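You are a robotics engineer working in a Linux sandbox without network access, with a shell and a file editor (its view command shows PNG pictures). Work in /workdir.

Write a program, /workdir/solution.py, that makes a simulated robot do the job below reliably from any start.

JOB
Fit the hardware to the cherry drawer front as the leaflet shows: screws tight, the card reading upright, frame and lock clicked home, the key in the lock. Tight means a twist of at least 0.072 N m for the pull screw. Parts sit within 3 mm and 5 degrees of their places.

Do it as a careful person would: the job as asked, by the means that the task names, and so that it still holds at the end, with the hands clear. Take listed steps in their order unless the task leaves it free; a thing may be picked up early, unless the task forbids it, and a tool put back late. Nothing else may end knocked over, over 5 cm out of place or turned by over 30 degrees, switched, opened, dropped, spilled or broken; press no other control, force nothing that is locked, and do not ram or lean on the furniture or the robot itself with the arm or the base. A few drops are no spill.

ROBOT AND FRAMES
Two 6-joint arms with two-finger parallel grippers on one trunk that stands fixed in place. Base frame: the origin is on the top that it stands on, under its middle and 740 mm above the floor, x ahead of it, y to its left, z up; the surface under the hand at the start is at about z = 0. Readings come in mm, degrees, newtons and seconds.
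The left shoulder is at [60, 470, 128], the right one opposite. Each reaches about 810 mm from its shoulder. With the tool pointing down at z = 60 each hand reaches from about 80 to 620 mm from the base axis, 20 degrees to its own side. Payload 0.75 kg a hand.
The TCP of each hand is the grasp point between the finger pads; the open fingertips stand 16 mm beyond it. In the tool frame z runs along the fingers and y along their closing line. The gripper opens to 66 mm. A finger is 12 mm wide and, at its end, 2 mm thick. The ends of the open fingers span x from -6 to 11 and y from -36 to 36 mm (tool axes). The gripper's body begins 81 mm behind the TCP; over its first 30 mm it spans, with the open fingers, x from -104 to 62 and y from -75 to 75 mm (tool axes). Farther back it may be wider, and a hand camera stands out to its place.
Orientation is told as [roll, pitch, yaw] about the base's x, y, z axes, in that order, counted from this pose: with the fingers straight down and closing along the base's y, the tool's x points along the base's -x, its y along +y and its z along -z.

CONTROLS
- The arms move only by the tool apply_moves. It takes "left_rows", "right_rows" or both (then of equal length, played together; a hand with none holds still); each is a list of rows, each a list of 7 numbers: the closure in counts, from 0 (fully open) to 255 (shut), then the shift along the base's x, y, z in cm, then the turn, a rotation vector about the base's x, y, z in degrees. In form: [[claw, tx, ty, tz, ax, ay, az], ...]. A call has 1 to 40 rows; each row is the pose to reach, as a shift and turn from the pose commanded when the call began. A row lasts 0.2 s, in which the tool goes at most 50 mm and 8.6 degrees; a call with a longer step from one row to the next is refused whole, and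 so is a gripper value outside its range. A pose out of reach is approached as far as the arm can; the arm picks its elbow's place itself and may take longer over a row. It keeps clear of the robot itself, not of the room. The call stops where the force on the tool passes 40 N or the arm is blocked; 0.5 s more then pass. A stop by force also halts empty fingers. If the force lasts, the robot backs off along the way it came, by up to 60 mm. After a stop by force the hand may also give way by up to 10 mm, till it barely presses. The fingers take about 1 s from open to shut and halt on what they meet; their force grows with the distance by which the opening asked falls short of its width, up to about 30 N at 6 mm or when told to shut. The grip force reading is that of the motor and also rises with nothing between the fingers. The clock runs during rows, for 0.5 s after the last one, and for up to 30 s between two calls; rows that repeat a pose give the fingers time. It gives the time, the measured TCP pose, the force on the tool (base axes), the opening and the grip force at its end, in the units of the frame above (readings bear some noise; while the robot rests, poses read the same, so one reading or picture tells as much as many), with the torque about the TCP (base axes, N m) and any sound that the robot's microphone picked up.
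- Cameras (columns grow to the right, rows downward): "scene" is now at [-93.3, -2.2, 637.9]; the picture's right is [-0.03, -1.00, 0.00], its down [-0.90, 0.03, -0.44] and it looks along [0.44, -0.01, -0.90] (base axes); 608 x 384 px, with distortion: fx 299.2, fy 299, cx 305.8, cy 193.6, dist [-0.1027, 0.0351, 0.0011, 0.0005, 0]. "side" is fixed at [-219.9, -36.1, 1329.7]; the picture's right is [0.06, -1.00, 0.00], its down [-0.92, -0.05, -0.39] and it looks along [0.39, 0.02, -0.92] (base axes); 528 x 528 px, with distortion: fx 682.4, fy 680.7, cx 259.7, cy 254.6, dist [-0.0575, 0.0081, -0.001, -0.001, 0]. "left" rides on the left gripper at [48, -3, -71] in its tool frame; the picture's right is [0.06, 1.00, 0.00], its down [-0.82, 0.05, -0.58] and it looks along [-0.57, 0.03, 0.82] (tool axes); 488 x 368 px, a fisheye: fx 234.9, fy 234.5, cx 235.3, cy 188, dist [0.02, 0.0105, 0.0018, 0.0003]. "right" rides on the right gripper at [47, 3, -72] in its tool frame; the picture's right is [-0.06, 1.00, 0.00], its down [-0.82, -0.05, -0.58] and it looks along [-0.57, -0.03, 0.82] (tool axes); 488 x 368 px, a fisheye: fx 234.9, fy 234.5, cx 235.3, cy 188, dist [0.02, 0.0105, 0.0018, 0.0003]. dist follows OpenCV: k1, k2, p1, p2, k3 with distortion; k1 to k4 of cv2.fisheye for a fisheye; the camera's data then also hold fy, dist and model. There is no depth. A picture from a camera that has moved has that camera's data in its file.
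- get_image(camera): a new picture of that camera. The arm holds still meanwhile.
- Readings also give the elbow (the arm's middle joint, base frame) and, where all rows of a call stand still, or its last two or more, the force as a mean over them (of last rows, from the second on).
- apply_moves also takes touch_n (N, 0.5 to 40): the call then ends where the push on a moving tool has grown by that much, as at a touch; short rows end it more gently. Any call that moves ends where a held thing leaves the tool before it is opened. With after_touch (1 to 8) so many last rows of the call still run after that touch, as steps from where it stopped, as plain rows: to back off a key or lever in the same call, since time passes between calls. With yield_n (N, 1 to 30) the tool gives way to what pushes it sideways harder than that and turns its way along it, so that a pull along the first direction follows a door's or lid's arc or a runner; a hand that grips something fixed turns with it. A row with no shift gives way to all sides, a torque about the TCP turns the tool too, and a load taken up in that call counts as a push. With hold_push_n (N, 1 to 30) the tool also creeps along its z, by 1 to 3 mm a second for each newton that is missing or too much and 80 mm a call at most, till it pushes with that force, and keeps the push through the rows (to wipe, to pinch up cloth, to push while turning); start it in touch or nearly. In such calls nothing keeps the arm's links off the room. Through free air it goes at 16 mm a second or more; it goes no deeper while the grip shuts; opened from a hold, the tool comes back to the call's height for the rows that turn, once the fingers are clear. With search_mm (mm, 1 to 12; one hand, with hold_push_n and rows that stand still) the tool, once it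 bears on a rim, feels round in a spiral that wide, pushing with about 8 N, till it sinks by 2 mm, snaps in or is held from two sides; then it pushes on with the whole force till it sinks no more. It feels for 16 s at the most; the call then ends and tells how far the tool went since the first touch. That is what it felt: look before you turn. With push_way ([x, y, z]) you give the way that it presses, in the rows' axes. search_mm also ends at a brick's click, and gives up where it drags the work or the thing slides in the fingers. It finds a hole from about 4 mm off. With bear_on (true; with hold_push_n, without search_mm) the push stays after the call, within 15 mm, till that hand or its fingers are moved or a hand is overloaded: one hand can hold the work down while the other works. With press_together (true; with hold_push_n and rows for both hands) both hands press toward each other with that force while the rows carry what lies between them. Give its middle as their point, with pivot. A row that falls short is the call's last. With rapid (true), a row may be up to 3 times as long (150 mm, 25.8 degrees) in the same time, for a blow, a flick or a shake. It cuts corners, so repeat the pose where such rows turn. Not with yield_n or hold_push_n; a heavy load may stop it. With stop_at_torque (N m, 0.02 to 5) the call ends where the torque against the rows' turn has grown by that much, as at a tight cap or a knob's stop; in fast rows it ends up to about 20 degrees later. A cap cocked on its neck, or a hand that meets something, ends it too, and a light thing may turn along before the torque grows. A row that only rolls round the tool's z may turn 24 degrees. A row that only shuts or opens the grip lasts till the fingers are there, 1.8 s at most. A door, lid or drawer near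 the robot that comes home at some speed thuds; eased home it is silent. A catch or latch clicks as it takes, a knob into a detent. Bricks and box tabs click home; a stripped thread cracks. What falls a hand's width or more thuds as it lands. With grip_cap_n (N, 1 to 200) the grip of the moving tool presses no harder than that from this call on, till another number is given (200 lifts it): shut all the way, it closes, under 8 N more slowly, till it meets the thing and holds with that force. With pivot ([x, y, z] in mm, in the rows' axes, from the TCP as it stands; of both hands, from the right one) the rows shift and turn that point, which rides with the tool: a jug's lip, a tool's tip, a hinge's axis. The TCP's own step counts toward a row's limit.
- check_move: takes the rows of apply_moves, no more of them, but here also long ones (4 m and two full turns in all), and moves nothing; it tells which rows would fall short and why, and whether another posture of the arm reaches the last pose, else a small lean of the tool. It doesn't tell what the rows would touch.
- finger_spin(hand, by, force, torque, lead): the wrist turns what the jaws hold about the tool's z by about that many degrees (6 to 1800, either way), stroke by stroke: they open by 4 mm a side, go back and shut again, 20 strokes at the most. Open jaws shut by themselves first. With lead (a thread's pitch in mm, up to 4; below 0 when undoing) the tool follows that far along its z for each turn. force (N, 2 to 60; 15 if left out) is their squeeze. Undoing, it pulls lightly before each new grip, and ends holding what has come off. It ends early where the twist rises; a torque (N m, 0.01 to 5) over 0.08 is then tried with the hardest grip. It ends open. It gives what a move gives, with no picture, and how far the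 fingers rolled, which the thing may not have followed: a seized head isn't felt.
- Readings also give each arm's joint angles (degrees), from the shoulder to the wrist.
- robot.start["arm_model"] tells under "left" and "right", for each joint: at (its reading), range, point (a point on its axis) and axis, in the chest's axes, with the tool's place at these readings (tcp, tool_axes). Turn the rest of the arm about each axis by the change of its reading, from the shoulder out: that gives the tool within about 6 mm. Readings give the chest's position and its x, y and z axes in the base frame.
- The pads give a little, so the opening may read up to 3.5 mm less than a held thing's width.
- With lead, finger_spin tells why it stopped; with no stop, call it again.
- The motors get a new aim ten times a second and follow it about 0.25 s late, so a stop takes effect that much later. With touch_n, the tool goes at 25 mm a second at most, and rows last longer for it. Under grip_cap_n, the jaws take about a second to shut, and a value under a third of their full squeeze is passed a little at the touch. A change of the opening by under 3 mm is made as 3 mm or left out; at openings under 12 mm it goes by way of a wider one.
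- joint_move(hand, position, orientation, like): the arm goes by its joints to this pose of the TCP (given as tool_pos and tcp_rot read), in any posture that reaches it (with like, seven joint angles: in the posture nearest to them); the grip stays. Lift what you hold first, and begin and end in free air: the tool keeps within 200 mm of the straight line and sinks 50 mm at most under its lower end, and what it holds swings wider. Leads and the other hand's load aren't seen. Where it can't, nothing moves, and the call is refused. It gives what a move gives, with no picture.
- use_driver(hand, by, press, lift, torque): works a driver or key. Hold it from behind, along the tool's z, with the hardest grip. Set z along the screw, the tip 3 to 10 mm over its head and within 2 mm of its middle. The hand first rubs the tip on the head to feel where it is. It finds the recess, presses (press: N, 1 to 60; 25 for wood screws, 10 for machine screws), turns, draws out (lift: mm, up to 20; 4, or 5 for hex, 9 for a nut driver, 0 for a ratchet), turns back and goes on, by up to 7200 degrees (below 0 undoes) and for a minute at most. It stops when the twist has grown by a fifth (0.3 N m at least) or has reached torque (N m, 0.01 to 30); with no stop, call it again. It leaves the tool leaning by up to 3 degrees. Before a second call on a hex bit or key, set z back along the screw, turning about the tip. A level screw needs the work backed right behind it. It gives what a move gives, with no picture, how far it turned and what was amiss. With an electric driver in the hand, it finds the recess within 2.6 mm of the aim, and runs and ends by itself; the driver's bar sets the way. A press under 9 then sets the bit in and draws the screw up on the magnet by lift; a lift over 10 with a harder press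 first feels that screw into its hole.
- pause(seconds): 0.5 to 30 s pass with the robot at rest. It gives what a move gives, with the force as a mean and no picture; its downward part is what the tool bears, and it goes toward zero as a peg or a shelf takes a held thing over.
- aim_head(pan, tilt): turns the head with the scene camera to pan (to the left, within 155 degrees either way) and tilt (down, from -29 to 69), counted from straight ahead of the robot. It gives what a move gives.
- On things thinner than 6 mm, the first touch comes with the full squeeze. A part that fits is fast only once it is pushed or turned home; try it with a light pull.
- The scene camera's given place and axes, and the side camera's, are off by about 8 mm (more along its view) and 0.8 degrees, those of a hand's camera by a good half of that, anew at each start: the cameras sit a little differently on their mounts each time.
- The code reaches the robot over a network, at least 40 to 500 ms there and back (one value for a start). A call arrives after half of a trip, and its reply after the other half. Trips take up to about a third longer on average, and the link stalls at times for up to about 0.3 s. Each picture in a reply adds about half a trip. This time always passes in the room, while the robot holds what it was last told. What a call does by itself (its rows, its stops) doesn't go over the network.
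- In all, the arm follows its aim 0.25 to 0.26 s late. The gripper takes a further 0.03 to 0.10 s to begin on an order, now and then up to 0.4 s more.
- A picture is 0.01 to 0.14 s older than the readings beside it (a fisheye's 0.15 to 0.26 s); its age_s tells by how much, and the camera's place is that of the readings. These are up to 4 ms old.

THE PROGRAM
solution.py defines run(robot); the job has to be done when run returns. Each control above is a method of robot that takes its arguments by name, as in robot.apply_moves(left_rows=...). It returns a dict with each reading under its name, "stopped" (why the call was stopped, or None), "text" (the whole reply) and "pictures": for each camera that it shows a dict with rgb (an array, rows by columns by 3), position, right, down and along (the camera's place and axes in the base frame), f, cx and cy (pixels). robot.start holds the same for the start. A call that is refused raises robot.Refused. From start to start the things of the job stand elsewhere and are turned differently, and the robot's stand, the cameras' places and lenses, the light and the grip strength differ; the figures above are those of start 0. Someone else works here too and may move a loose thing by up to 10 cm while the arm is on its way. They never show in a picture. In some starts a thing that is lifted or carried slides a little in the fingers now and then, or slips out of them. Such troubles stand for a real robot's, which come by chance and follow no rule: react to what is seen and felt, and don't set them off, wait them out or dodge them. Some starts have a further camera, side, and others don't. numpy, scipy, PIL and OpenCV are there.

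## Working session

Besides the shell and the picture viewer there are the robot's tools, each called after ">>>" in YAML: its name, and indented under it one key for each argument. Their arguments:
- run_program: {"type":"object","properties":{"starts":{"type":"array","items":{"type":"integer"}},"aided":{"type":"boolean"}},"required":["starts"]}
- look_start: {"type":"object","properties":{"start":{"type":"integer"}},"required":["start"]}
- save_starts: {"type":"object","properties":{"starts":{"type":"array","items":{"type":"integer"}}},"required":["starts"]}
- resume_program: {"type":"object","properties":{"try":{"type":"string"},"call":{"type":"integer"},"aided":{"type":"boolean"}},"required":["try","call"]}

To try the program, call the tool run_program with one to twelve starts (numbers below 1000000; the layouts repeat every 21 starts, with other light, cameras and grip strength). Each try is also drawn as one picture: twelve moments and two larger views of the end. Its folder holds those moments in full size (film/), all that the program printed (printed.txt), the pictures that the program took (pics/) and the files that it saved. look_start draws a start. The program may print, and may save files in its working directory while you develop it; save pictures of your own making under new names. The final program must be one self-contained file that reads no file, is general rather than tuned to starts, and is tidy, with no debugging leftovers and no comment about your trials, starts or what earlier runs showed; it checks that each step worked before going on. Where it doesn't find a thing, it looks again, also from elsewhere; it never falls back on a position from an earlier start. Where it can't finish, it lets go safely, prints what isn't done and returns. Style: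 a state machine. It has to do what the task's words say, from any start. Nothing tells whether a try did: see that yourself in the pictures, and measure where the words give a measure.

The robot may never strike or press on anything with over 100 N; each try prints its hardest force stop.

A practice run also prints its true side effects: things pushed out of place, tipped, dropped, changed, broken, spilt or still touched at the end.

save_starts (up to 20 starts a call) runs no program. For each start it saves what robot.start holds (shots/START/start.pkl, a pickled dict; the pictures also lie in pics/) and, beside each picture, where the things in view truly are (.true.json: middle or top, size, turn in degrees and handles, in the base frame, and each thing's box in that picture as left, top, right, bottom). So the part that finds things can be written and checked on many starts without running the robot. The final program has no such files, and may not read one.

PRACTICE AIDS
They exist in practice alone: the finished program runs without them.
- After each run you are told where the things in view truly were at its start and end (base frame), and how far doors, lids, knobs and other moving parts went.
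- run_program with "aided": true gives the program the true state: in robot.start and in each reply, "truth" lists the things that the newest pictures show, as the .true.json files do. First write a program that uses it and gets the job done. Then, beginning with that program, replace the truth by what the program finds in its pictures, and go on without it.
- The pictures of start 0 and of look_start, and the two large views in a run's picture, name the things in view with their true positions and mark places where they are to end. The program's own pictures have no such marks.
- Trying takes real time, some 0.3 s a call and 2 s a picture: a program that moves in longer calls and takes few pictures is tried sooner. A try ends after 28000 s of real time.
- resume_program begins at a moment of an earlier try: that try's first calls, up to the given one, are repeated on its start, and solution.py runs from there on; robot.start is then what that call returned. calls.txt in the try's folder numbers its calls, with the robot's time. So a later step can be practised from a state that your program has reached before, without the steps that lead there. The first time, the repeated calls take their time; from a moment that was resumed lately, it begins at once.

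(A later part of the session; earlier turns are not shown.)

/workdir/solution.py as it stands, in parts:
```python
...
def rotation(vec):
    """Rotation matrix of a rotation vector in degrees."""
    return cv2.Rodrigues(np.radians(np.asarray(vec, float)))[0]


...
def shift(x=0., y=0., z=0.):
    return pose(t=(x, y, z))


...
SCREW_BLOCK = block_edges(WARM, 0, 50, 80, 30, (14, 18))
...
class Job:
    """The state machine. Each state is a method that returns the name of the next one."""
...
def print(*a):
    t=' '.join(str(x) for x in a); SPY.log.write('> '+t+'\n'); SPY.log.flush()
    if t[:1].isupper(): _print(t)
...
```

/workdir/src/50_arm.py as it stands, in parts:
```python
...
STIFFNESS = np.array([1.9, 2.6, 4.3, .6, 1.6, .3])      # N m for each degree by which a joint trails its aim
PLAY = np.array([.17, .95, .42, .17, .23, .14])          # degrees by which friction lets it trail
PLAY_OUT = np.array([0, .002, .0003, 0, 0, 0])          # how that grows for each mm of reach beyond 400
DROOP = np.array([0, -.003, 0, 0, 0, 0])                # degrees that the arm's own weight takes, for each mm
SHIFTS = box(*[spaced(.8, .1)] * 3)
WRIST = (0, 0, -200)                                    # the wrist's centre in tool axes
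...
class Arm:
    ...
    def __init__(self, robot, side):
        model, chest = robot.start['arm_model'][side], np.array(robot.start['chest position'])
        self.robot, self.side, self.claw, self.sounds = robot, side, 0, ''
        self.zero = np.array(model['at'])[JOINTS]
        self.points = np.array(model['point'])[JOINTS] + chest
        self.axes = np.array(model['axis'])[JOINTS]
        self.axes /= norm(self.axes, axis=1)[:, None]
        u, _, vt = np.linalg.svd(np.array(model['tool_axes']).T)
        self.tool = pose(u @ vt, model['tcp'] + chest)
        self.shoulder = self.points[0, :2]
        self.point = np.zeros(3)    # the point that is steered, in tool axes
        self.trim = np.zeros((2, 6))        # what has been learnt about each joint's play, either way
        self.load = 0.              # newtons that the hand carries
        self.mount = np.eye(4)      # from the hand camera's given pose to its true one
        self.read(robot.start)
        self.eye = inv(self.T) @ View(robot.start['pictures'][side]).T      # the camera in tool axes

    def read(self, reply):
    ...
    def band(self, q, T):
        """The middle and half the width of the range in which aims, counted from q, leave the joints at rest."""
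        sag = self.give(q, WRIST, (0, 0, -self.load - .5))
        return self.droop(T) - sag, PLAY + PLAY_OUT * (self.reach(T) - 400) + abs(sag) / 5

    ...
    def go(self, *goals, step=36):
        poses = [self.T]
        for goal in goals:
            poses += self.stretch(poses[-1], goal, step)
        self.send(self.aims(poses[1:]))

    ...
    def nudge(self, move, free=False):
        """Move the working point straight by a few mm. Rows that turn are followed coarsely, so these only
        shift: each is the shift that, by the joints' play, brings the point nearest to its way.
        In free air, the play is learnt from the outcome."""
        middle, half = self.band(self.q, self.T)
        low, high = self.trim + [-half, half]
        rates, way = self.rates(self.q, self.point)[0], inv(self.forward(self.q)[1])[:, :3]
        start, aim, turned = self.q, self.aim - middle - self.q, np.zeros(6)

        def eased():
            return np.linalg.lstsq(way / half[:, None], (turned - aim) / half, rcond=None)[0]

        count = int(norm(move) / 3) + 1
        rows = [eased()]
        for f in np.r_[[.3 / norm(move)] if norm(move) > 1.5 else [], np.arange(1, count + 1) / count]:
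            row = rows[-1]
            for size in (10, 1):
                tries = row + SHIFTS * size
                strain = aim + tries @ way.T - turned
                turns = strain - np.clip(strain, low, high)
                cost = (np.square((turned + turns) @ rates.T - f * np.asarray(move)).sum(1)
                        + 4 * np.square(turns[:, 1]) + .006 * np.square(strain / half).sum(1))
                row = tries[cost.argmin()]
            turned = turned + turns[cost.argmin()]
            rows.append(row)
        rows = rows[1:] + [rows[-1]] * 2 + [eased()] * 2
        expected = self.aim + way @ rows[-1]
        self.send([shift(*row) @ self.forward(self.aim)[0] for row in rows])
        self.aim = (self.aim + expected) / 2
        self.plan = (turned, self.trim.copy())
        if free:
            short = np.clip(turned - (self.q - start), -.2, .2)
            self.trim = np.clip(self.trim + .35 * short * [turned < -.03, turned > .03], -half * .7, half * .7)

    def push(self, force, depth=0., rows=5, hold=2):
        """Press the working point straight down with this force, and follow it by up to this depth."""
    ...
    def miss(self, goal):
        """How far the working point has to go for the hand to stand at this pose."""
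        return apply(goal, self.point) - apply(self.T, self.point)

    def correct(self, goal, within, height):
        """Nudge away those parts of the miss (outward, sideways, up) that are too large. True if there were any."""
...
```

```bash
cd /workdir && cat dev/wrap.py build.py dev/lg.py dev/show.py dev/id14.py /tmp/d.py; sed -n '/def _peek/,$p' runs/042_start0/solution.py | head -90
```

```text
# ================= dev wrapper (never in the final program)
import pickle,glob,os,traceback,time
np.set_printoptions(precision=2,suppress=True,linewidth=160)
class Spy:
    def __init__(s,r): s.r=r; s.start=r.start; s.Refused=r.Refused; s.n=0; s.t=r.start.get('time_s',0); s.truth={}; s.log=open('log.txt','w'); s.rep=open('replies.pkl','wb'); s.last=[]
    def __getattr__(s,k):
        f=getattr(s.r,k)
        def g(**kw):
            o=f(**kw); s.n+=1; s.t=o.get('time_s',s.t)
            s.last=o.get('truth') or []
            pickle.dump((s.n,k,kw,{a:b for a,b in o.items() if a not in('pictures','text')}),s.rep); s.rep.flush()
            for t in o.get('truth') or []:
                if isinstance(t,dict): s.truth[t['name']]=t
            extra=[l for l in o.get('text','').split('\n') if not l.startswith(('time_s','left_','right_','chest','head pan','left joints','right joints','taken','truth'))]
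            hs=[h for h in('left','right') if h+'_rows' in kw or kw.get('hand')==h]
            s.log.write(f"{s.n} {s.t} {k} {[(a,b) for a,b in kw.items() if 'rows' not in a]} "+' '.join(f"{h[0]} {o.get(h+'_tool_pos')} {o.get(h+'_tcp_rot')} F{o.get(h+'_contact_force')} w{o.get(h+'_grip_width')} g{o.get(h+'_grasp_force')}" for h in hs)+f" {o.get('stopped') or ''} {extra if extra else ''}\n"); s.log.flush()
            return o
        return g
SPY=None; NF=[0]
_print=print
def print(*a):
    t=' '.join(str(x) for x in a); SPY.log.write('> '+t+'\n'); SPY.log.flush()
    if t[:1].isupper(): _print(t)
_fit=fit
def fit(pairs,T,spread,*a,**k):
    T2,m=_fit(pairs,T,spread,*a,**k); NF[0]+=1; v,M=pairs[-1]
    who=sys._getframe(1).f_code.co_name
    SPY.log.write(f"   fit{NF[0]} {who} match {m:.2f} d {(inv(T)@T2)[:3,3]} {rotvec((inv(T)@T2)[:3,:3])} at {T2[:3,3]} yaw {heading(T2):.2f} tilt {np.degrees(T2[:2,2])}\n")
    pickle.dump((who,[(dict(v.__dict__,image=v.image.astype(np.uint8)),M) for v,M in pairs],T,spread,T2,m),open(f'fit{NF[0]:03d}.pkl','wb'))
    return T2,m
import sys
def _state(j):
    return {k:({a:b for a,b in v.__dict__.items() if a!='robot'} if isinstance(v,Arm) else v) for k,v in j.__dict__.items() if k!='robot'}
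_step=Job.step
def _st(j,state):
    SPY.log.write(f'=== {state} after call {SPY.n} t={SPY.t}\n'); pickle.dump((state,SPY.t,SPY.n,_state(j)),open(f'state_{SPY.n:04d}.pkl','wb'))
    if state in STOP: return 'done'
    return _step(j,state)
Job.step=_st
def run(robot):
    global SPY
    SPY=Spy(robot); t=robot.start.get('time_s',0); t0=time.time()
    if RESUME and t>0:
        state,_,n,d=pickle.loads(RESUME); SPY.n=n
        j=Job.__new__(Job); j.robot=SPY
        for k,v in d.items():
            if k in('left','right'):
                a=Arm.__new__(Arm); a.point=np.zeros(3); a.load=0.; a.trim=np.zeros((2,6)); a.__dict__.update(v); a.robot=SPY; v=a
            setattr(j,k,v)
        for a in(j.left,j.right): a.read(SPY.pause(seconds=.5))
        exec(PATCH)
        j.run(FIRST or state)
    else: Job(SPY).run()
    SPY.log.write('real %.0f s\n'%(time.time()-t0)); SPY.log.close()
"""build.py [final] | [stop=a,b] [resume=runs/x/state_NNNN.pkl] [first=state] [extra=file] [patch=code]"""
import sys,glob
a=dict((x.split('=',1)+[''])[:2] for x in sys.argv[1:])
s=''.join(open(f).read() for f in sorted(glob.glob('/workdir/src/*.py')))
if 'final' not in a:
    if 'extra' in a: s+='\n'+open(a['extra']).read()
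    s+='\nSTOP=%r; FIRST=%r; PATCH=%r; RESUME=%r\n'%(a.get('stop','').split(','),a.get('first'),a.get('patch',''),open(a['resume'],'rb').read() if 'resume' in a else None)+open('/workdir/dev/wrap.py').read()
open('/workdir/solution.py','w').write(s); compile(s,'solution.py','exec')
"""lg.py run [start=N] [from=call] [to=call] [all=1] : compact log"""
import sys,glob,re
a=dict(x.split('=') for x in sys.argv[2:]); d=glob.glob(f"/workdir/runs/{int(sys.argv[1]):03d}_start{a.get('start','*')}")[0]; n=0
for l in open(d+'/log.txt'):
    m=re.match(r'(\d+) ',l)
    if m: n=int(m[1])
    if not int(a.get('from',0))<=n<=int(a.get('to',1e9)): continue
    l=l.rstrip()
    if 'get_image' in l: continue
    if l.startswith('   fit'):
        w=l.split()
        if a.get('all')=='2': print(l)
        else: print('  ',w[0],w[1],w[3],end='')
        continue
    if m and 'all' not in a and not re.search(r"g[\d.]+ +\S",l) and 'apply_moves []' in l: continue
    if l.startswith('> held') and 'all' not in a: continue
    print(re.sub(r' +',' ',l.replace('apply_moves','mv').replace(', ',' '))[:int(a.get('w',330))])
"""show.py run n n n ... [sc=1] [cols=3] [crop=x,y,w,h] [raw=1] [g=gamma]"""
from lib import *
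a=dict(x.split('=') for x in sys.argv[1:] if '=' in x); ns=[x for x in sys.argv[1:] if '=' not in x]; sc=float(a.get('sc',1)); ims=[]; lab=[]
for n in ns[1:]:
    r,n=n.split(':') if ':' in n else (ns[0],n)
    pairs,T,sp,T2,m=loadfit(r,int(n)); v,M=pairs[-1]; im=draw(v,T2,None if 'raw' in a else M,sc,float(a.get('g',1)),'raw' not in a)
    if 'crop' in a: x,y,w,h=map(float,a['crop'].split(',')); im=crop(im,(x,y),w,h,sc)
    ims.append(im); lab.append('%s:%s %.2f'%(r,n,m))
mont(ims,int(a.get('cols',3)),labels=lab)
from lib import *
class Rb: start=pickle.load(open('/workdir/shots/0/start.pkl','rb'))
np.set_printoptions(precision=3,suppress=True,linewidth=200)
def collect(run,s,keep=lambda n:True):
    arm=Arm(Rb,s); out=[]
    for n,c,kw,r in replies(run):
        if s+'_tool_pos' not in r: continue
        q0=arm.q.copy(); J=inv(arm.forward(q0)[1]); arm.read(r)
        t=[-arm.give(arm.q,WRIST,r.get(s+k,r[s+'_contact_force']),r[s+'_moment'])*STIFFNESS for k in('_mean force','_contact_force')]
        if s+'_rows' not in kw: continue
        W=np.array(kw[s+'_rows'])[:,1:]*(10,10,10,1,1,1); small=abs(W[:,3:]).max()<1e-6 and abs(W).max()<14
        J=(J+inv(arm.forward(arm.q)[1]))/2
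        out.append(dict(small=small,use=keep(n),W=W@J.T,got=arm.q-q0,t=t,lev=-arm.give(arm.q,WRIST,(0,0,-1))*STIFFNESS,R=arm.rates(arm.q,(0,0,164 if s=='right' else 16))[0],s=s,run=run,reach=arm.reach(arm.T)))
    return out
if __name__=='__main__':
  D=collect(40,'right')+collect(40,'left')+collect(42,'right',lambda n:n<132 or 150<n<176)+collect(38,'right')+collect(38,'left')
  d=np.array([x['t'][0]-x['t'][1] for x in D if x['small']]); print('mean-contact sd',d.std(0))
  for j in (0,2,4):
    def sim(p,which):
        K,b,bl,load,c0,gt,gm,cr,gtr=p; e=0; res=[]; tr=np.zeros(2)
        for x in D:
            w=x['lev'][j]*(load*(x['s']=='right'))+c0; m=(x['t'][which][j]-w)/K; bb=b+bl*(x['s']=='right')
            if not x['small']: e=m; continue
            q=0
            for a in x['W'][:,j]:
                s=e+a-q; q+=s-np.clip(s,-bb+tr[0],bb+tr[1])*(1-cr)
            q+=4*cr*np.clip(e+a-q,-bb,bb)
            inn=x['got'][j]-q
            if x['use']: res.append(inn)
            e=e+a-x['got'][j]+(gm*inn if x['use'] else 0); e+=gt*(m-e)
            if x['use'] and abs(q)>.03: tr[int(q>0)]-=gtr*inn
        return np.array(res)
    p0=np.array([STIFFNESS[j],PLAY[j],0,3.5,0,.3,.3,.01,.1])
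    for which in(0,1):
        s=least_squares(lambda p:np.r_[sim(p,which),.03*(p-p0)/np.r_[p0[0],.1,.1,2,.3,1,1,.05,1]],p0,loss='soft_l1',f_scale=.1)
        print(j,which,'K,b,bl,load,c0,gt,gm,cr,gtr',s.x,'rms',sim(s.x,which).std().round(3),'now',sim(np.r_[p0[:5],.5,0,0,.3],0).std().round(3))
def _tipview(self,name,model,wide=False):
    arm=self.right; v=arm.look(hide=False); D,m=fit([(v,DRIVER_FACE)],arm.T@self.grasped,(2,2,.3,1,1,2))
    self.held=inv(arm.T)@D; arm.point=self.held[:3,3]
    for b in finger_bodies(arm.width): v.hide(arm.T,b,4)
    v.hide(D,DRIVER_BODY,0); v.hide(D,box((-5,5),(-32,0),(96,108)),1)
    B=self.locate(arm,name,model,wide,v); o=inv(B)@D
    print('tip',arm.point,'off',o[:3,3],np.degrees(o[:2,2]))
    return B
def _over(self,T,p,yaw): return T@planar(p[0],p[1],yaw,p[2])@inv(self.held)
def tr(self):
    self.robot.get_image(camera='scene')
    print([(t['centre'],t.get('tilt'),t.get('yaw')) for t in SPY.last if t['name'] in('pull screw',)],[(t['pivot'],t['now']) for t in SPY.last if 'shaft' in t['name']])
Job.tipview=_tipview; Job.over=_over
def _peek2(self):
    arm=self.right; B=self.places['screws']; self.grasped=self.held; arm.load=3.5
    arm.go(self.over(B,(45,20,88),-90),step=30)
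    B=self.tipview('screws',SCREW_BLOCK,True)
    for y in (20,-20):
        arm.go(self.over(B,(0,y,53),-90),step=20)
        for i in range(9):
            B=self.tipview('screws',SCREW_BLOCK)
            if not arm.correct(self.over(B,(0,y,45.5),-90),.35,1.2): break
        tr(self); print(arm.trim)
        for z in (41,39):
            arm.nudge(arm.miss(self.over(B,(0,y,z),-90))); B=self.tipview('screws',SCREW_BLOCK); tr(self)
        for i in range(2):
            arm.nudge((0,0,-2.5)); B=self.tipview('screws',SCREW_BLOCK); tr(self)
        for z in (43,47,52,60):
            arm.nudge(arm.miss(self.over(B,(0,y,z),-90))); B=self.tipview('screws',SCREW_BLOCK); tr(self)
        if any(t['name']=='pull screw' and t['centre'][2]>40 for t in SPY.last): break
    return 'done'
Job.peek2=_peek2

STOP=['']; FIRST=None; PATCH=''; RESUME=b'\x80\x04\x95./\x00\x00\x00\x00\x00\x00(\x8c\x05peek2\x94G@g\xbc\xcc\xcc\xcc\xcc\xcdKl}\x94(\x8c\x04left\x94}\x94(\x8c\x04side\x94\x8c\x04left\x94\x8c\x04claw\x94K\xb4\x8c\x06sounds\x94\x8c\x00\x94\x8c\x04zero\x94\x8c\x16numpy._core.multiarray\x94\x8c\x0c_reconstruct\x94\x93\x94\x8c\x05numpy\x94\x8c\x07ndarray\x94\x93\x94K\x00\x85\x94C\x01b\x94\x87\x94R\x94(K\x01K\x06\x85\x94h\r\x8c\x05dtype\x94\x93\x94\x8c\x02f8\x94\x89\x88\x87\x94R\x94(K\x03\x8c\x01<\x94NNNJ\xff\xff\xff\xffJ\xff\xff\xff\xffK\x00t\x94b\x89C0\x1f\x85\xebQ\xb8\xde>@\xc3\xf5(\\\x8f\xc2\x17@\x85\xebQ\xb8\x1eEU@{\x14\xaeG\xe1z\x94?\x14\xaeG\xe1zdV@\x85\xebQ\xb8\x1e\xc5>@\x94t\x94b\x8c\x06points\x94h\x0ch\x0fK\x00\x85\x94h\x11\x87\x94R\x94(K\x01K\x06K\x03\x86\x94h\x19\x89C\x90\x9a\x99\x99\x99\x99\x19N@\x00\x00\x00\x00\x00`}@\x00\x00\x00\x00\x00\x00T@\x9a\x99\x99\x99\x99\x19N@\x00\x00\x00\x00\x00`}@\x00\x00\x00\x00\x00\x00`@fffff6a@33333{z@\xcd\xcc\xcc\xcc\xccDz@\xcd\xcc\xcc\xcc\xccTs@\x9a\x99\x99\x99\x99\x11t@33333\x0bz@\x99\x99\x99\x99\x99\xb1x@\xcd\xcc\xcc\xcc\xcc\xdcp@\x00\x00\x00\x00\x00\xf0y@33333\xa3x@\xcd\xcc\xcc\xcc\xcc\xe4p@33333cs@\x94t\x94b\x8c\x04axes\x94h\x0ch\x0fK\x00\x85\x94h\x11\x87\x94R\x94(K\x01K\x06K\x03\x86\x94h\x19\x89C\x90\x00\x00\x00\x00\x00\x00\x00\x00\x00\x00\x00\x00\x00\x00\x00\x00\x00\x00\x00\x00\x00\x00\xf0\xbf\x01z\x0bSkk\xe0?\t\xcb\xe6\x1c^w\xeb?\x00\x00\x00\x00\x00\x00\x00\x00\x01z\x0bSkk\xe0?\t\xcb\xe6\x1c^w\xeb?\x00\x00\x00\x00\x00\x00\x00\x00\x02\x98\xbb\xef\x0cv\xeb\xbf\x9a\xf0\xfd\x1e\x1fk\xe0?\xed\xb4c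,\xbc\x1f\x92?-\xd8\xa5Fkk\xe0?\xa0\x06*\x08^w\xeb?&L\xaa\x05J\xa93\xbfF\x8d^\xfdb:\x82?]\xa7\xbd\x8f!{t\xbf\x8f\xbe\xee\xb6\x92\xff\xef?\x94t\x94b\x8c\x04tool\x94h\x0ch\x0fK\x00\x85\x94h\x11\x87\x94R\x94(K\x01K\x04K\x04\x86\x94h\x19\x89C\x800I\xbd[\xba\xff\xef\xbfk\x93\xa1\x81B\'N?\xc6\x82\xd0\xef[\x95\x80\xbffffff\x96x@\xcf\xda\xa8a\x8b\xd3L?\x0f\xe8\'\xf0\xe4\xff\xef?\x7ft=Pv~t?\xcd\xcc\xcc\xcc\xcc\xecp@dY\t\xe0\xb7\x97\x80?\x8d\xc7\x99\x8d\xd1vt?\xb9\x1c\xbb\xfe\xa0\xff\xef\xbffffff\xe6j@\x00\x00\x00\x00\x00\x00\x00\x00\x00\x00\x00\x00\x00\x00\x00\x00\x00\x00\x00\x00\x00\x00\x00\x00\x00\x00\x00\x00\x00\x00\xf0?\x94t\x94b\x8c\x08shoulder\x94h\x0ch\x0fK\x00\x85\x94h\x11\x87\x94R\x94(K\x01K\x02\x85\x94h\x19\x89C\x10\x9a\x99\x99\x99\x99\x19N@\x00\x00\x00\x00\x00`}@\x94t\x94b\x8c\x05mount\x94h\x0ch\x0fK\x00\x85\x94h\x11\x87\x94R\x94(K\x01K\x04K\x04\x86\x94h\x19\x89C\x80y[\xbf\xa7\xb9\xff\xef?\xa7q!\xbfFsz?\xdc\xe7\xa3\x17\x07\xa3t?\xd8\x90M\xd8\x81\xe1\x00@\x06\xe8\xf6.1tz\xbfr\x9cV<\xd4\xff\xef?\xd7\x9d\xacQ\x18\x97$?\x85/\xf6\x81\x0c`#@\x94;_\x8f\xda\xa1t\xbf?,\x94+\xc4\xda(\xbf\xf98F[\xe5\xff\xef?\x900 c\xe2\x1c%\xc0\x00\x00\x00\x00\x00\x00\x00\x00\x00\x00\x00\x00\x00\x00\x00\x00\x00\x00\x00\x00\x00\x00\x00\x00\x00\x00\x00\x00\x00\x00\xf0?\x94t\x94b\x8c\x01T\x94h\x0ch\x0fK\x00\x85\x94h\x11\x87\x94R\x94(K\x01K\x04K\x04\x86\x94h\x16\x8c\x02f8\x94\x89\x88\x87\x94R\x94(K\x03h\x1aNNNJ\xff\xff\xff\xffJ\xff\xff\xff\xffK\x00t\x94b\x89C\x80\xefA\x04\x0f\xe0\xff\xef\xbf\x97\xc2U[\xb1}Z?\xec\n\xeeN_\x9du\xbffffff&n@a\xd4\xd2_V\x98\\?\x13\\\xf5@\x8b\xfd\xef?\x03\x9bG"X\x02\x99\xbf\x9a\x99\x99\x99\x99y}@\x9d*\xb4VNru?\xfd\x13\xd4>\xa9\x04\x99\xbf\xdf$s=q\xfd\xef\xbf\x00\x00\x00\x00\x00\x90r@\x00\x00\x00\x00\x00\x00\x00\x00\x00\x00\x00\x00\x00\x00\x00\x00\x00\x00\x00\x00\x00\x00\x00\x00\x00\x00\x00\x00\x00\x00\xf0?\x94t\x94b\x8c\x01q\x94h\x0ch\x0fK\x00\x85\x94h\x11\x87\x94R\x94(K\x01K\x06\x85\x94hH\x89C0\x95i\xda\xf87=\x00\xc0\x9c~\x8d=\xd3\x8e?\xc0\xb3\xbe\'\xb72nZ@\x90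;\x07\xc9\xae,\xf7?T\x95-!\xfc\x8eZ@\xce.\x9a\xc9Ai\xfc\xbf\x94t\x94b\x8c\x05width\x94G@3ffffff\x8c\x05reply\x94}\x94(\x8c\x07stopped\x94N\x8c\x04text\x94X\x04\x03\x00\x00time_s: 171.6\nleft_tool_pos: [241.2, 471.6, 297.0]\nleft_tcp_rot: [-1.4, 0.3, -0.1]\nleft_contact_force: [2.7, 1.6, 0.8]\nleft_moment: [0.11, 0.41, 0.0]\nleft_grip_width: 19.4\nleft_grasp_force: 0.1\nleft_joint angles: [-2.1, -31.6, 0.0, 105.8, 1.5, 106.2, -1.8]\nleft_elbow: [-46.1, 466.2, 415.0]\nright_tool_pos: [242.9, -467.5, 300.1]\nright_tcp_rot: [-1.7, 1.5, -0.2]\nright_contact_force: [0.1, -0.5, -0.3]\nright_moment: [-0.03, -0.01, 0.03]\nright_grip_width: 0.0\nright_grasp_force: 23.5\nright_joint angles: [2.5, -30.3, 0.0, 104.3, -1.7, 107.7, 2.2]\nright_elbow: [-39.8, -474.1, 417.0]\nleft joints allow a turn about the tool\'s z of: [170.0, -170.0]\nchest position: [0.2, -0.0, 128.0]\nchest axes: [[1.0, 0.0, 0.0], [0.0, 1.0, 0.0], [0.0, 0.0, 1.0]]\nhead pan, tilt: [0.1, 60.1]\x94\x8c\x06time_s\x94G@es33333\x8c\rleft_tool_pos\x94]\x94(G@n&fffffG@}y\x99\x99\x99\x99\x9aG@r\x90\x00\x00\x00\x00\x00e\x8c\x0cleft_tcp_rot\x94]\x94(G\xbf\xf6ffffffG?\xd3333333G\xbf\xb9\x99\x99\x99\x99\x99\x9ae\x8c\x12left_contact_force\x94]\x94(G@\x05\x99\x99\x99\x99\x99\x9aG?\xf9\x99\x99\x99\x99\x99\x9aG?\xe9\x99\x99\x99\x99\x99\x9ae\x8c\x0bleft_moment\x94]\x94(G?\xbc(\xf5\xc2\x8f\\)G?\xda=p\xa3\xd7\n=G\x00\x00\x00\x00\x00\x00\x00\x00e\x8c\x0fleft_grip_width\x94G@3ffffff\x8c\x10left_grasp_force\x94G?\xb9\x99\x99\x99\x99\x99\x9a\x8c\x11left_joint angles\x94]\x94(G\xc0\x00\xcc\xcc\xcc\xcc\xcc\xcdG\xc0?\x99\x99\x99\x99\x99\x9aG\x00\x00\x00\x00\x00\x00\x00\x00G@Zs33333G?\xf8\x00\x00\x00\x00\x00\x00G@Z\x8c\xcc\xcc\xcc\xcc\xcdG\xbf\xfc\xcc\xcc\xcc\xcc\xcc\xcde\x8c\nleft_elbow\x94]\x94(G\xc0G\x0c\xcc\xcc\xcc\xcc\xcdG@}#33333G@y\xf0\x00\x00\x00\x00\x00e\x8c\x0eright_tool_pos\x94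]\x94(G@n\\\xcc\xcc\xcc\xcc\xcdG\xc0}8\x00\x00\x00\x00\x00G@r\xc1\x99\x99\x99\x99\x9ae\x8c\rright_tcp_rot\x94]\x94(G\xbf\xfb333333G?\xf8\x00\x00\x00\x00\x00\x00G\xbf\xc9\x99\x99\x99\x99\x99\x9ae\x8c\x13right_contact_force\x94]\x94(G?\xb9\x99\x99\x99\x99\x99\x9aG\xbf\xe0\x00\x00\x00\x00\x00\x00G\xbf\xd3333333e\x8c\x0cright_moment\x94]\x94(G\xbf\x9e\xb8Q\xeb\x85\x1e\xb8G\xbf\x84z\xe1G\xae\x14{G?\x9e\xb8Q\xeb\x85\x1e\xb8e\x8c\x10right_grip_width\x94G\x00\x00\x00\x00\x00\x00\x00\x00\x8c\x11right_grasp_force\x94G@7\x80\x00\x00\x00\x00\x00\x8c\x12< truncated 11440 characters >4{e\x8c\x0fleft_grip_width\x94G@3ffffff\x8c\x10left_grasp_force\x94G\x00\x00\x00\x00\x00\x00\x00\x00\x8c\x11left_joint angles\x94]\x94(G\xc0\x00\x00\x00\x00\x00\x00\x00G\xc0?\xb333333G\x00\x00\x00\x00\x00\x00\x00\x00G@Zl\xcc\xcc\xcc\xcc\xcdG?\xf8\x00\x00\x00\x00\x00\x00G@Z\x80\x00\x00\x00\x00\x00G\xbf\xfb333333e\x8c\nleft_elbow\x94]\x94(G\xc0Gs33333G@}#33333G@y\xf333333e\x8c\x0eright_tool_pos\x94]\x94(G@x&fffffG\xc0q\xd6fffffG@n\xac\xcc\xcc\xcc\xcc\xcde\x8c\rright_tcp_rot\x94]\x94(G\xbf\xe6ffffffG?\xf0\x00\x00\x00\x00\x00\x00G\xc0"ffffffe\x8c\x13right_contact_force\x94]\x94(G\xc0"ffffffG\xc0\x12\x00\x00\x00\x00\x00\x00G\xc0)333333e\x8c\x0cright_moment\x94]\x94(G?\xb4z\xe1G\xae\x14{G\xbf\xd7\xae\x14z\xe1G\xaeG\xbf\x84z\xe1G\xae\x14{e\x8c\x10right_grip_width\x94G@D\xd9\x99\x99\x99\x99\x9a\x8c\x11right_grasp_force\x94G@>\x00\x00\x00\x00\x00\x00\x8c\x12right_joint angles\x94]\x94(G@=ffffffG@\x10\x00\x00\x00\x00\x00\x00G\x00\x00\x00\x00\x00\x00\x00\x00G@Ty\x99\x99\x99\x99\x9aG?\xb9\x99\x99\x99\x99\x99\x9aG@W\xd9\x99\x99\x99\x99\x9aG@CL\xcc\xcc\xcc\xcc\xcde\x8c\x0bright_elbow\x94]\x94(G@`@\x00\x00\x00\x00\x00G\xc0z\xf1\x99\x99\x99\x99\x9aG@zq\x99\x99\x99\x99\x9ae\x8c/right joints allow a turn about the tool\'s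 z of\x94]\x94(G@`@\x00\x00\x00\x00\x00G\xc0j@\x00\x00\x00\x00\x00e\x8c\x0echest position\x94]\x94(G?\xc9\x99\x99\x99\x99\x99\x9aG\x80\x00\x00\x00\x00\x00\x00\x00G@`\x00\x00\x00\x00\x00\x00e\x8c\nchest axes\x94]\x94(]\x94(G?\xf0\x00\x00\x00\x00\x00\x00G\x00\x00\x00\x00\x00\x00\x00\x00G\x00\x00\x00\x00\x00\x00\x00\x00e]\x94(G\x00\x00\x00\x00\x00\x00\x00\x00G?\xf0\x00\x00\x00\x00\x00\x00G\x00\x00\x00\x00\x00\x00\x00\x00e]\x94(G\x00\x00\x00\x00\x00\x00\x00\x00G\x00\x00\x00\x00\x00\x00\x00\x00G?\xf0\x00\x00\x00\x00\x00\x00ee\x8c\x0ehead pan, tilt\x94]\x94(G?\xb9\x99\x99\x99\x99\x99\x9aG@N\x0c\xcc\xcc\xcc\xcc\xcde\x8c\x05truth\x94]\x94(}\x94(\x8c\x04name\x94\x8c\x13cherry drawer front\x94\x8c\x06centre\x94]\x94(G@o\xa0\x00\x00\x00\x00\x00G@\x08\x00\x00\x00\x00\x00\x00G@$\x00\x00\x00\x00\x00\x00e\x8c\x04size\x94]\x94(G@u@\x00\x00\x00\x00\x00G@b\x00\x00\x00\x00\x00\x00G@3\x00\x00\x00\x00\x00\x00e\x8c\x03yaw\x94G\xc0\x14\x00\x00\x00\x00\x00\x00\x8c\x04tilt\x94K\x00\x8c\nfoot_top_z\x94]\x94(G\x00\x00\x00\x00\x00\x00\x00\x00G@3\x00\x00\x00\x00\x00\x00eu}\x94(jI\x01\x00\x00\x8c\x0epull backplate\x94jK\x01\x00\x00]\x94(G@o`\x00\x00\x00\x00\x00G\xc0?\x00\x00\x00\x00\x00\x00G@5\x00\x00\x00\x00\x00\x00ejM\x01\x00\x00]\x94(G@b\xc0\x00\x00\x00\x00\x00G@<\x00\x00\x00\x00\x00\x00G@\x08\x00\x00\x00\x00\x00\x00ejO\x01\x00\x00G\xc0\x14\x00\x00\x00\x00\x00\x00jP\x01\x00\x00K\x00jQ\x01\x00\x00]\x94(G@3\x00\x00\x00\x00\x00\x00G@6\x00\x00\x00\x00\x00\x00eu}\x94(jI\x01\x00\x00\x8c\x0bdrawer pull\x94jK\x01\x00\x00]\x94(G@o@\x00\x00\x00\x00\x00G\xc0?\x00\x00\x00\x00\x00\x00G@B\x80\x00\x00\x00\x00\x00ejM\x01\x00\x00]\x94(G@a\x80\x00\x00\x00\x00\x00G@2\x00\x00\x00\x00\x00\x00G@D\x80\x00\x00\x00\x00\x00ejO\x01\x00\x00G\xc0\x14\x00\x00\x00\x00\x00\x00jP\x01\x00\x00K\x00jQ\x01\x00\x00]\x94(G@0\x00\x00\x00\x00\x00\x00G@M\x00\x00\x00\x00\x00\x00eu}\x94(jI\x01\x00\x00\x8c\nlabel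 card\x94jK\x01\x00\x00]\x94(G@f\xe0\x00\x00\x00\x00\x00G\xc0v`\x00\x00\x00\x00\x00G@?\x00\x00\x00\x00\x00\x00ejM\x01\x00\x00]\x94(G@S\x00\x00\x00\x00\x00\x00G@C\x00\x00\x00\x00\x00\x00G@\x00\x00\x00\x00\x00\x00\x00ejO\x01\x00\x00G\xc0J\x00\x00\x00\x00\x00\x00jP\x01\x00\x00K\x00jQ\x01\x00\x00]\x94(G@>\x00\x00\x00\x00\x00\x00G@@\x00\x00\x00\x00\x00\x00eu}\x94(jI\x01\x00\x00\x8c\tlock ring\x94jK\x01\x00\x00]\x94(G@t\x80\x00\x00\x00\x00\x00G@r\x00\x00\x00\x00\x00\x00G@:\x00\x00\x00\x00\x00\x00ejM\x01\x00\x00]\x94(G@>\x00\x00\x00\x00\x00\x00G@>\x00\x00\x00\x00\x00\x00G@\x10\x00\x00\x00\x00\x00\x00ejO\x01\x00\x00G\xc0V\x00\x00\x00\x00\x00\x00jP\x01\x00\x00K\x00jQ\x01\x00\x00]\x94(G@8\x00\x00\x00\x00\x00\x00G@<\x00\x00\x00\x00\x00\x00eu}\x94(jI\x01\x00\x00\x8c\ndrawer key\x94jK\x01\x00\x00]\x94(G@t\xa0\x00\x00\x00\x00\x00G@l\x80\x00\x00\x00\x00\x00G@9\x00\x00\x00\x00\x00\x00ejM\x01\x00\x00]\x94(G@8\x00\x00\x00\x00\x00\x00G@\x18\x00\x00\x00\x00\x00\x00G@F\x00\x00\x00\x00\x00\x00ejO\x01\x00\x00G\xc0V\x00\x00\x00\x00\x00\x00jP\x01\x00\x00K\x03jQ\x01\x00\x00]\x94(G@\x08\x00\x00\x00\x00\x00\x00G@G\x80\x00\x00\x00\x00\x00eu}\x94(jI\x01\x00\x00\x8c\npull screw\x94jK\x01\x00\x00]\x94(G@m@\x00\x00\x00\x00\x00G\xc0p\x10\x00\x00\x00\x00\x00G@@\x00\x00\x00\x00\x00\x00ejM\x01\x00\x00]\x94(G@"\x00\x00\x00\x00\x00\x00G@"\x00\x00\x00\x00\x00\x00G@6\x00\x00\x00\x00\x00\x00ejO\x01\x00\x00G\xc0S\x80\x00\x00\x00\x00\x00jP\x01\x00\x00K\x00jQ\x01\x00\x00]\x94(G@5\x00\x00\x00\x00\x00\x00G@E\x80\x00\x00\x00\x00\x00eu}\x94(jI\x01\x00\x00\x8c\npull screw\x94jK\x01\x00\x00]\x94(G@q\x10\x00\x00\x00\x00\x00G\xc0o \x00\x00\x00\x00\x00G@@\x00\x00\x00\x00\x00\x00ejM\x01\x00\x00]\x94(G@"\x00\x00\x00\x00\x00\x00G@"\x00\x00\x00\x00\x00\x00G@6\x00\x00\x00\x00\x00\x00ejO\x01\x00\x00G\xc0S\x80\x00\x00\x00\x00\x00jP\x01\x00\x00K\x00jQ\x01\x00\x00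]\x94(G@5\x00\x00\x00\x00\x00\x00G@E\x80\x00\x00\x00\x00\x00eu}\x94(jI\x01\x00\x00\x8c\ncard frame\x94jK\x01\x00\x00]\x94(G@|\x00\x00\x00\x00\x00\x00G@r0\x00\x00\x00\x00\x00G@0\x00\x00\x00\x00\x00\x00ejM\x01\x00\x00]\x94(G@Z\x00\x00\x00\x00\x00\x00G@H\x00\x00\x00\x00\x00\x00G@*\x00\x00\x00\x00\x00\x00ejO\x01\x00\x00G\xc0V\x00\x00\x00\x00\x00\x00jP\x01\x00\x00K\x00jQ\x01\x00\x00]\x94(G@"\x00\x00\x00\x00\x00\x00G@6\x00\x00\x00\x00\x00\x00eu}\x94(jI\x01\x00\x00\x8c\x0bdrawer lock\x94jK\x01\x00\x00]\x94(G@t`\x00\x00\x00\x00\x00G@u\xc0\x00\x00\x00\x00\x00G@0\x00\x00\x00\x00\x00\x00ejM\x01\x00\x00]\x94(G@8\x00\x00\x00\x00\x00\x00G@8\x00\x00\x00\x00\x00\x00G@8\x00\x00\x00\x00\x00\x00ejO\x01\x00\x00G\xc0V\x00\x00\x00\x00\x00\x00jP\x01\x00\x00K\x00jQ\x01\x00\x00]\x94(G@\x10\x00\x00\x00\x00\x00\x00G@<\x00\x00\x00\x00\x00\x00eu}\x94(jI\x01\x00\x00\x8c\x1aelectric cross screwdriver\x94jK\x01\x00\x00]\x94(G@w\xf0\x00\x00\x00\x00\x00G\xc0q\xd0\x00\x00\x00\x00\x00G@m\x80\x00\x00\x00\x00\x00ejM\x01\x00\x00]\x94(G@E\x00\x00\x00\x00\x00\x00G@E\x00\x00\x00\x00\x00\x00G@`\xc0\x00\x00\x00\x00\x00ejO\x01\x00\x00G\xc0X\xc0\x00\x00\x00\x00\x00jP\x01\x00\x00K\x00jQ\x01\x00\x00]\x94(G@e\x00\x00\x00\x00\x00\x00G@r\xf0\x00\x00\x00\x00\x00eu}\x94(jI\x01\x00\x00\x8c2way bar (green end pushed in: it drives in; red: o\x94jK\x01\x00\x00]\x94(G@w\xa0\x00\x00\x00\x00\x00G\xc0q\xc0\x00\x00\x00\x00\x00G@g \x00\x00\x00\x00\x00e\x8c\x05moves\x94\x8c\x06slides\x94\x8c\x04axis\x94]\x94(G\xbf\xef\xae\x14z\xe1G\xaeG?\xc4z\xe1G\xae\x14{G\x00\x00\x00\x00\x00\x00\x00\x00e\x8c\x03now\x94G@\x14\x00\x00\x00\x00\x00\x00\x8c\tshut_open\x94]\x94(G\xc0\x14\x00\x00\x00\x00\x00\x00G@\x14\x00\x00\x00\x00\x00\x00eu}\x94(jI\x01\x00\x00\x8c\x11cross screwdriver\x94jK\x01\x00\x00]\x94(G@w \x00\x00\x00\x00\x00G\xc0v\xf0\x00\x00\x00\x00\x00G@Y@\x00\x00\x00\x00\x00ejM\x01\x00\x00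]\x94(G@@\x00\x00\x00\x00\x00\x00G@<\x00\x00\x00\x00\x00\x00G@g\xc0\x00\x00\x00\x00\x00ejO\x01\x00\x00G\xc0X\xc0\x00\x00\x00\x00\x00jP\x01\x00\x00K\x01jQ\x01\x00\x00]\x94(G@\x18\x00\x00\x00\x00\x00\x00G@h\x80\x00\x00\x00\x00\x00eu}\x94(jI\x01\x00\x00\x8c\ntool block\x94jK\x01\x00\x00]\x94(G@w\x80\x00\x00\x00\x00\x00G\xc0tp\x00\x00\x00\x00\x00G@A\x80\x00\x00\x00\x00\x00ejM\x01\x00\x00]\x94(G@g\xc0\x00\x00\x00\x00\x00G@Q\x80\x00\x00\x00\x00\x00G@Q\x80\x00\x00\x00\x00\x00ejO\x01\x00\x00G\xc0X\xc0\x00\x00\x00\x00\x00jP\x01\x00\x00K\x00jQ\x01\x00\x00]\x94(G\x00\x00\x00\x00\x00\x00\x00\x00G@Q\x80\x00\x00\x00\x00\x00eu}\x94(jI\x01\x00\x00\x8c\x0bscrew block\x94jK\x01\x00\x00]\x94(G@o\xa0\x00\x00\x00\x00\x00G\xc0o\xa0\x00\x00\x00\x00\x00G@.\x00\x00\x00\x00\x00\x00ejM\x01\x00\x00]\x94(G@I\x00\x00\x00\x00\x00\x00G@T\x00\x00\x00\x00\x00\x00G@>\x00\x00\x00\x00\x00\x00ejO\x01\x00\x00G\xc0S\x80\x00\x00\x00\x00\x00jP\x01\x00\x00K\x00jQ\x01\x00\x00]\x94(G\x00\x00\x00\x00\x00\x00\x00\x00G@>\x00\x00\x00\x00\x00\x00eu}\x94(jI\x01\x00\x00\x8c\tcard rest\x94jK\x01\x00\x00]\x94(G@f\xe0\x00\x00\x00\x00\x00G\xc0v`\x00\x00\x00\x00\x00G@.\x00\x00\x00\x00\x00\x00ejM\x01\x00\x00]\x94(G@T\x00\x00\x00\x00\x00\x00G@N\x00\x00\x00\x00\x00\x00G@>\x00\x00\x00\x00\x00\x00ejO\x01\x00\x00G\xc0J\x00\x00\x00\x00\x00\x00jP\x01\x00\x00K\x00jQ\x01\x00\x00]\x94(G\x00\x00\x00\x00\x00\x00\x00\x00G@>\x00\x00\x00\x00\x00\x00eue\x8c\x08pictures\x94}\x94uh\xe0h\x0ch\x0fK\x00\x85\x94h\x11\x87\x94R\x94(K\x01K\x04K\x04\x86\x94h\x19\x89C\x80\xb6>7.\xbdp\xaf\xbfw\x80\xb8\x13[\xfd\xe9\xbf\xc6\xe3V\xe3\xc0\x90\xe2\xbfd\x0f\x8d\x9dP\xd2@@\x90\xca\xd2\xf7F\xf0\xef?\xda~;\xfd.2\xa7\xbf\x19\xcch\x95\x9b\x9d\xa5\xbf;\xdb\xd9\xcdx\xba\x10@Wz\'Rtd\x80?2%v\x85\xde\x9c\xe2\xbf1W\xf8_`\x07\xea?\x07\xa4,\xbc\xf2^P\xc0\x00\x00\x00\x00\x00\x00\x00\x00\x00\x00\x00\x00\x00\x00\x00\x00\x00\x00\x00\x00\x00\x00\x00\x00\x00\x00\x00\x00\x00\x00\xf0?\x94t\x94bu\x8c\x06places\x94}\x94(\x8c\x05front\x94h\x0ch\x0fK\x00\x85\x94h\x11\x87\x94R\x94(K\x01K\x04K\x04\x86\x94h\x19\x89C\x80\x90u\xc6\x86\xf0\xf5\xef?\xe7\x18\x14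)\x7fw\xa8?\xaa1aP\xb4\xc9\x8a\xbf\x8b\xf8o\xbc\x89\x0cp@\xcev\xf0\xa0\xbb|\xa8\xbf\xb8\xc3\xc3#\x98\xf6\xef?-\x9f]\x9b\xe6\x98f\xbf@\x87j\xbb\x95\t\x02@\xf4Y\xa9f\xb8|\x8a?J("`\xb8\xb1k?\xaaGl\x9dD\xff\xef?;\xc3\x17\x8d`\x16\x03@\x00\x00\x00\x00\x00\x00\x00\x00\x00\x00\x00\x00\x00\x00\x00\x00\x00\x00\x00\x00\x00\x00\x00\x00\x00\x00\x00\x00\x00\x00\xf0?\x94t\x94b\x8c\x05board\x94h\x0ch\x0fK\x00\x85\x94h\x11\x87\x94R\x94(K\x01K\x04K\x04\x86\x94h\x19\x89C\x80\xb5<ig\xbc+\xb1?*\xb6\xb5\x1a\x1b\xed\xef?a\n\x96\xb2\x8cX\x85\xbf\x1b\xbf[\xa7z\xdey@Vj\x01\x05\xd6\xec\xef\xbf\xdd\x8a\xb9\xf4\x0c"\xb1?_\xb3\x13\xe0\xac\x89\x8c\xbf\xfd1_\x87\x04\xddq@\xd3HP\x1e\x1b\x0b\x8b\xbf\xd5$\xb7\xb9\xc85\x87?\xde\x12tv\xc2\xfe\xef?\xcaS\xf9F+\xcd\xf7\xbf\x00\x00\x00\x00\x00\x00\x00\x00\x00\x00\x00\x00\x00\x00\x00\x00\x00\x00\x00\x00\x00\x00\x00\x00\x00\x00\x00\x00\x00\x00\xf0?\x94t\x94b\x8c\x06screws\x94h\x0ch\x0fK\x00\x85\x94h\x11\x87\x94R\x94(K\x01K\x04K\x04\x86\x94h\x19\x89C\x80\x8cs\x0b~\x1a:\xc6?\x17\x1c\x81\x8c\x8b\x83\xef?\x00\x00\x00\x00\x00\x00\x00\x00\xb6\xd8\x0f\xc3QQo@\x17\x1c\x81\x8c\x8b\x83\xef\xbf\x8cs\x0b~\x1a:\xc6?\x00\x00\x00\x00\x00\x00\x00\x00\x8aH\x0f\xa0Sso\xc0\x00\x00\x00\x00\x00\x00\x00\x00\x00\x00\x00\x00\x00\x00\x00\x00\x00\x00\x00\x00\x00\x00\xf0?\x00\x00\x00\x00\x00\x00\x00\x00\x00\x00\x00\x00\x00\x00\x00\x00\x00\x00\x00\x00\x00\x00\x00\x00\x00\x00\x00\x00\x00\x00\x00\x00\x00\x00\x00\x00\x00\x00\xf0?\x94t\x94b\x8c\x04card\x94h\x0ch\x0fK\x00\x85\x94h\x11\x87\x94R\x94(K\x01K\x04K\x04\x86\x94h\x19\x89C\x80\xb7\xbeU\x94\x11B\xe3?\x13z\xa2\x0el\x8e\xe9?\x00\x00\x00\x00\x00\x00\x00\x00\xb6\xd8\x0f\xc3Q\x81f@\x13z\xa2\x0el\x8e\xe9\xbf\xb7\xbeU\x94\x11B\xe3?\x00\x00\x00\x00\x00\x00\x00\x00E\xa4\x07\xd0\xa9yv\xc0\x00\x00\x00\x00\x00\x00\x00\x00\x00\x00\x00\x00\x00\x00\x00\x00\xff\xff\xff\xff\xff\xff\xef?\x00\x00\x00\x00\x00\x00\x00\x00\x00\x00\x00\x00\x00\x00\x00\x00\x00\x00\x00\x00\x00\x00\x00\x00\x00\x00\x00\x00\x00\x00\x00\x00\x00\x00\x00\x00\x00\x00\xf0?\x94t\x94b\x8c\x06driver\x94h\x0ch\x0fK\x00\x85\x94h\x11\x87\x94R\x94(K\x01K\x04K\x04\x86\x94h\x19\x89C\x80\xbd\xeb\xf4g\xe17\xc5\xbf\xfb\xa2\x83\xc6\x84\x8e\xef?^\xbd\r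]\xf9\x11x?P{\xf7],\tx@5\x96\xf6\xdf\x98\x8e\xef\xbfc\x12^\xf1\x858\xc5\xbfO?\x15>\xd1\xbfh?\x8f\x12\xa3B\xd3\xe9q\xc0\xf1\x8a%A\x9a1p?\x1c\x9c\xd9\'\x89\xafu\xbf\x93!\xc37\xd2\xff\xef?\xd0\xd06K$\xca\xc1\xbf\x00\x00\x00\x00\x00\x00\x00\x00\x00\x00\x00\x00\x00\x00\x00\x00\x00\x00\x00\x00\x00\x00\x00\x00\x00\x00\x00\x00\x00\x00\xf0?\x94t\x94bu\x8c\x06fitted\x94]\x94(\x8c\x05plate\x94\x8c\x04pull\x94e\x8c\x04name\x94\x8c\x04pull\x94\x8c\x04held\x94h\x0ch\x0fK\x00\x85\x94h\x11\x87\x94R\x94(K\x01K\x04K\x04\x86\x94hH\x89C\x80\x89\xc8\xdc\xddZ\xddc?W}\x05\xc0\xfd\xfe\xef\xbfs\x10F~\xd9\xc0\x8f?\x00t\xb3!\xdf\x14\x0b\xc0GbV\x82|\xff\xef\xbf\xb4\x89\xe4\x0f\xe9?e\xbf\x93?\xdd=LO\x86\xbf\x80\xe7/!\xa0#\xf4?W\xcb\x96+\xaec\x86?U\x18\xd5\x9b}\xb2\x8f\xbf\xc6%qw\x87\xfe\xef\xbf\xa7y(p(td@\x00\x00\x00\x00\x00\x00\x00\x00\x00\x00\x00\x00\x00\x00\x00\x00\x00\x00\x00\x00\x00\x00\x00\x00\x00\x00\x00\x00\x00\x00\xf0?\x94t\x94but\x94.'


# ================= dev wrapper (never in the final program)
import pickle,glob,os,traceback,time
np.set_printoptions(precision=2,suppress=True,linewidth=160)
class Spy:
    def __init__(s,r): s.r=r; s.start=r.start; s.Refused=r.Refused; s.n=0; s.t=r.start.get('time_s',0); s.truth={}; s.log=open('log.txt','w'); s.rep=open('replies.pkl','wb'); s.last=[]
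    def __getattr__(s,k):
        f=getattr(s.r,k)
        def g(**kw):
            o=f(**kw); s.n+=1; s.t=o.get('time_s',s.t)
            s.last=o.get('truth') or []
            pickle.dump((s.n,k,kw,{a:b for a,b in o.items() if a not in('pictures','text')}),s.rep); s.rep.flush()
            for t in o.get('truth') or []:
                if isinstance(t,dict): s.truth[t['name']]=t
            extra=[l for l in o.get('text','').split('\n') if not l.startswith(('time_s','left_','right_','chest','head pan','left joints','right joints','taken','truth'))]
            hs=[h for h in('left','right') if h+'_rows' in kw or kw.get('hand')==h]
            s.log.write(f"{s.n} {s.t} {k} {[(a,b) for a,b in kw.items() if 'rows' not in a]} "+' '.join(f"{h[0]} {o.get(h+'_tool_pos')} {o.get(h+'_tcp_rot')} F{o.get(h+'_contact_force')} w{o.get(h+'_grip_width')} g{o.get(h+'_grasp_force')}" for h in hs)+f" {o.get('stopped') or ''} {extra if extra else ''}\n"); s.log.flush()
            return o
        return g
SPY=None; NF=[0]
_print=print
def print(*a):
    t=' '.join(str(x) for x in a); SPY.log.write('> '+t+'\n'); SPY.log.flush()
    if t[:1].isupper(): _print(t)
_fit=fit
def fit(pairs,T,spread,*a,**k):
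    T2,m=_fit(pairs,T,spread,*a,**k); NF[0]+=1; v,M=pairs[-1]
    who=sys._getframe(1).f_code.co_name
    SPY.log.write(f"   fit{NF[0]} {who} match {m:.2f} d {(inv(T)@T2)[:3,3]} {rotvec((inv(T)@T2)[:3,:3])} at {T2[:3,3]} yaw {heading(T2):.2f} tilt {np.degrees(T2[:2,2])}\n")
    pickle.dump((who,[(dict(v.__dict__,image=v.image.astype(np.uint8)),M) for v,M in pairs],T,spread,T2,m),open(f'fit{NF[0]:03d}.pkl','wb'))
    return T2,m
import sys
def _state(j):
    return {k:({a:b for a,b in v.__dict__.items() if a!='robot'} if isinstance(v,Arm) else v) for k,v in j.__dict__.items() if k!='robot'}
_step=Job.step
def _st(j,state):
    SPY.log.write(f'=== {state} after call {SPY.n} t={SPY.t}\n'); pickle.dump((state,SPY.t,SPY.n,_state(j)),open(f'state_{SPY.n:04d}.pkl','wb'))
    if state in STOP: return 'done'
    return _step(j,state)
Job.step=_st
def run(robot):
    global SPY
    SPY=Spy(robot); t=robot.start.get('time_s',0); t0=time.time()
    if RESUME and t>0:
        state,_,n,d=pickle.loads(RESUME); SPY.n=n
        j=Job.__new__(Job); j.robot=SPY
        for k,v in d.items():
            if k in('left','right'):
                a=Arm.__new__(Arm); a.point=np.zeros(3); a.load=0.; a.trim=np.zeros((2,6)); a.__dict__.update(v); a.robot=SPY; v=a
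            setattr(j,k,v)
        for a in(j.left,j.right): a.read(SPY.pause(seconds=.5))
        exec(PATCH)
        j.run(FIRST or state)
    else: Job(SPY).run()
    SPY.log.write('real %.0f s\n'%(time.time()-t0)); SPY.log.close()
```

```bash
cd /workdir && python3 - <<'E'
import re
s=open('src/50_arm.py').read()
s=s.replace("PLAY = np.array([.17, .95, .42, .17, .23, .14])","PLAY = np.array([.18, .95, .44, .17, .25, .14])")
s=s.replace("        self.trim = np.zeros((2, 6))        # what has been learnt about each joint's play, either way\n","")
s=s.replace("""        In free air, the play is learnt from the outcome.\"\"\"
        middle, half = self.band(self.q, self.T)
        low, high = self.trim + [-half, half]
""","""        In free air, the outcome also tells where the aims lie.\"\"\"
        middle, half = self.band(self.q, self.T)
""")
s=s.replace("turns = strain - np.clip(strain, low, high)","turns = strain - np.clip(strain, -.9 * half, .9 * half)")
s=s.replace("""        self.aim = (self.aim + expected) / 2
        self.plan = (turned, self.trim.copy())
        if free:
            short = np.clip(turned - (self.q - start), -.2, .2)
            self.trim = np.clip(self.trim + .35 * short * [turned < -.03, turned > .03], -half * .7, half * .7)
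""","""        if free:
            expected += .25 * (self.q - start - turned)
        self.aim = expected + TRUST * (self.aim - expected)
        self.plan = turned
""")
s=s.replace("SHIFTS = box","TRUST = np.array([.15, .4, .3, .3, .16, .3])             # weight of a torque reading against the aim as commanded\nSHIFTS = box")
open('src/50_arm.py','w').write(s)
E
cat dev/nj.py; cat /tmp/d.py - > /tmp/x.py <<'E'
def _peek2(self):
    arm=self.right; B=self.places['screws']; self.grasped=self.held; arm.load=3.4
    arm.go(self.over(B,(45,20,88),-90),step=30)
    B=self.tipview('screws',SCREW_BLOCK,True)
    rng=np.random.default_rng(1)
    arm.go(self.over(B,(0,20,66),-90),step=20)
    for k in range(10):
        G=shift(*rng.uniform(-2,2,2),rng.uniform(-3,3))@self.over(B,(0,20,60),-90)
        for i in range(5):
            m=arm.miss(G); x,y=arm.T[:2,3]-arm.shoulder; ax=rotation((0,0,math.degrees(math.atan2(y,x)))); q=arm.q
            if not arm.correct(G,.3,.8): break
            print('N',k,m@ax,'->',arm.miss(G)@ax,'plan',arm.plan[:5],'got',(arm.q-q)[:5])
    return 'done'
Job.peek2=_peek2
E
python3 build.py resume=runs/034_start0/state_0108.pkl extra=/tmp/x.py
```

```text
"""nj.py run side from to: joint-level view of small moves"""
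from lib import *
R=replies(sys.argv[1],sys.argv[5] if len(sys.argv)>5 else '*'); s=sys.argv[2]
class Rb: start=pickle.load(open('/workdir/shots/0/start.pkl','rb'))
arm=Arm(Rb,s); np.set_printoptions(precision=2,suppress=True,linewidth=200,floatmode='fixed',sign=' '); k=[0,1,2,3,4]
for n,c,kw,r in R:
    if s+'_tool_pos' not in r: continue
    q0=arm.q.copy(); e0=arm.aim-arm.q-arm.droop(arm.T); J=inv(arm.forward(q0)[1]); arm.read(r)
    if s+'_rows' in kw and int(sys.argv[3])<=n<=int(sys.argv[4]):
        W=np.array(kw[s+'_rows'])[:,1:]*(10,10,10,1,1,1)@J.T; e1=arm.aim-arm.q-arm.droop(arm.T)
        print(n,'e0',e0[k],'peak',(e0+W[max(-3,-len(W))])[k],'got',(arm.q-q0)[k],'aim noise',(e1+arm.q-q0-e0-W[-1])[k])
```

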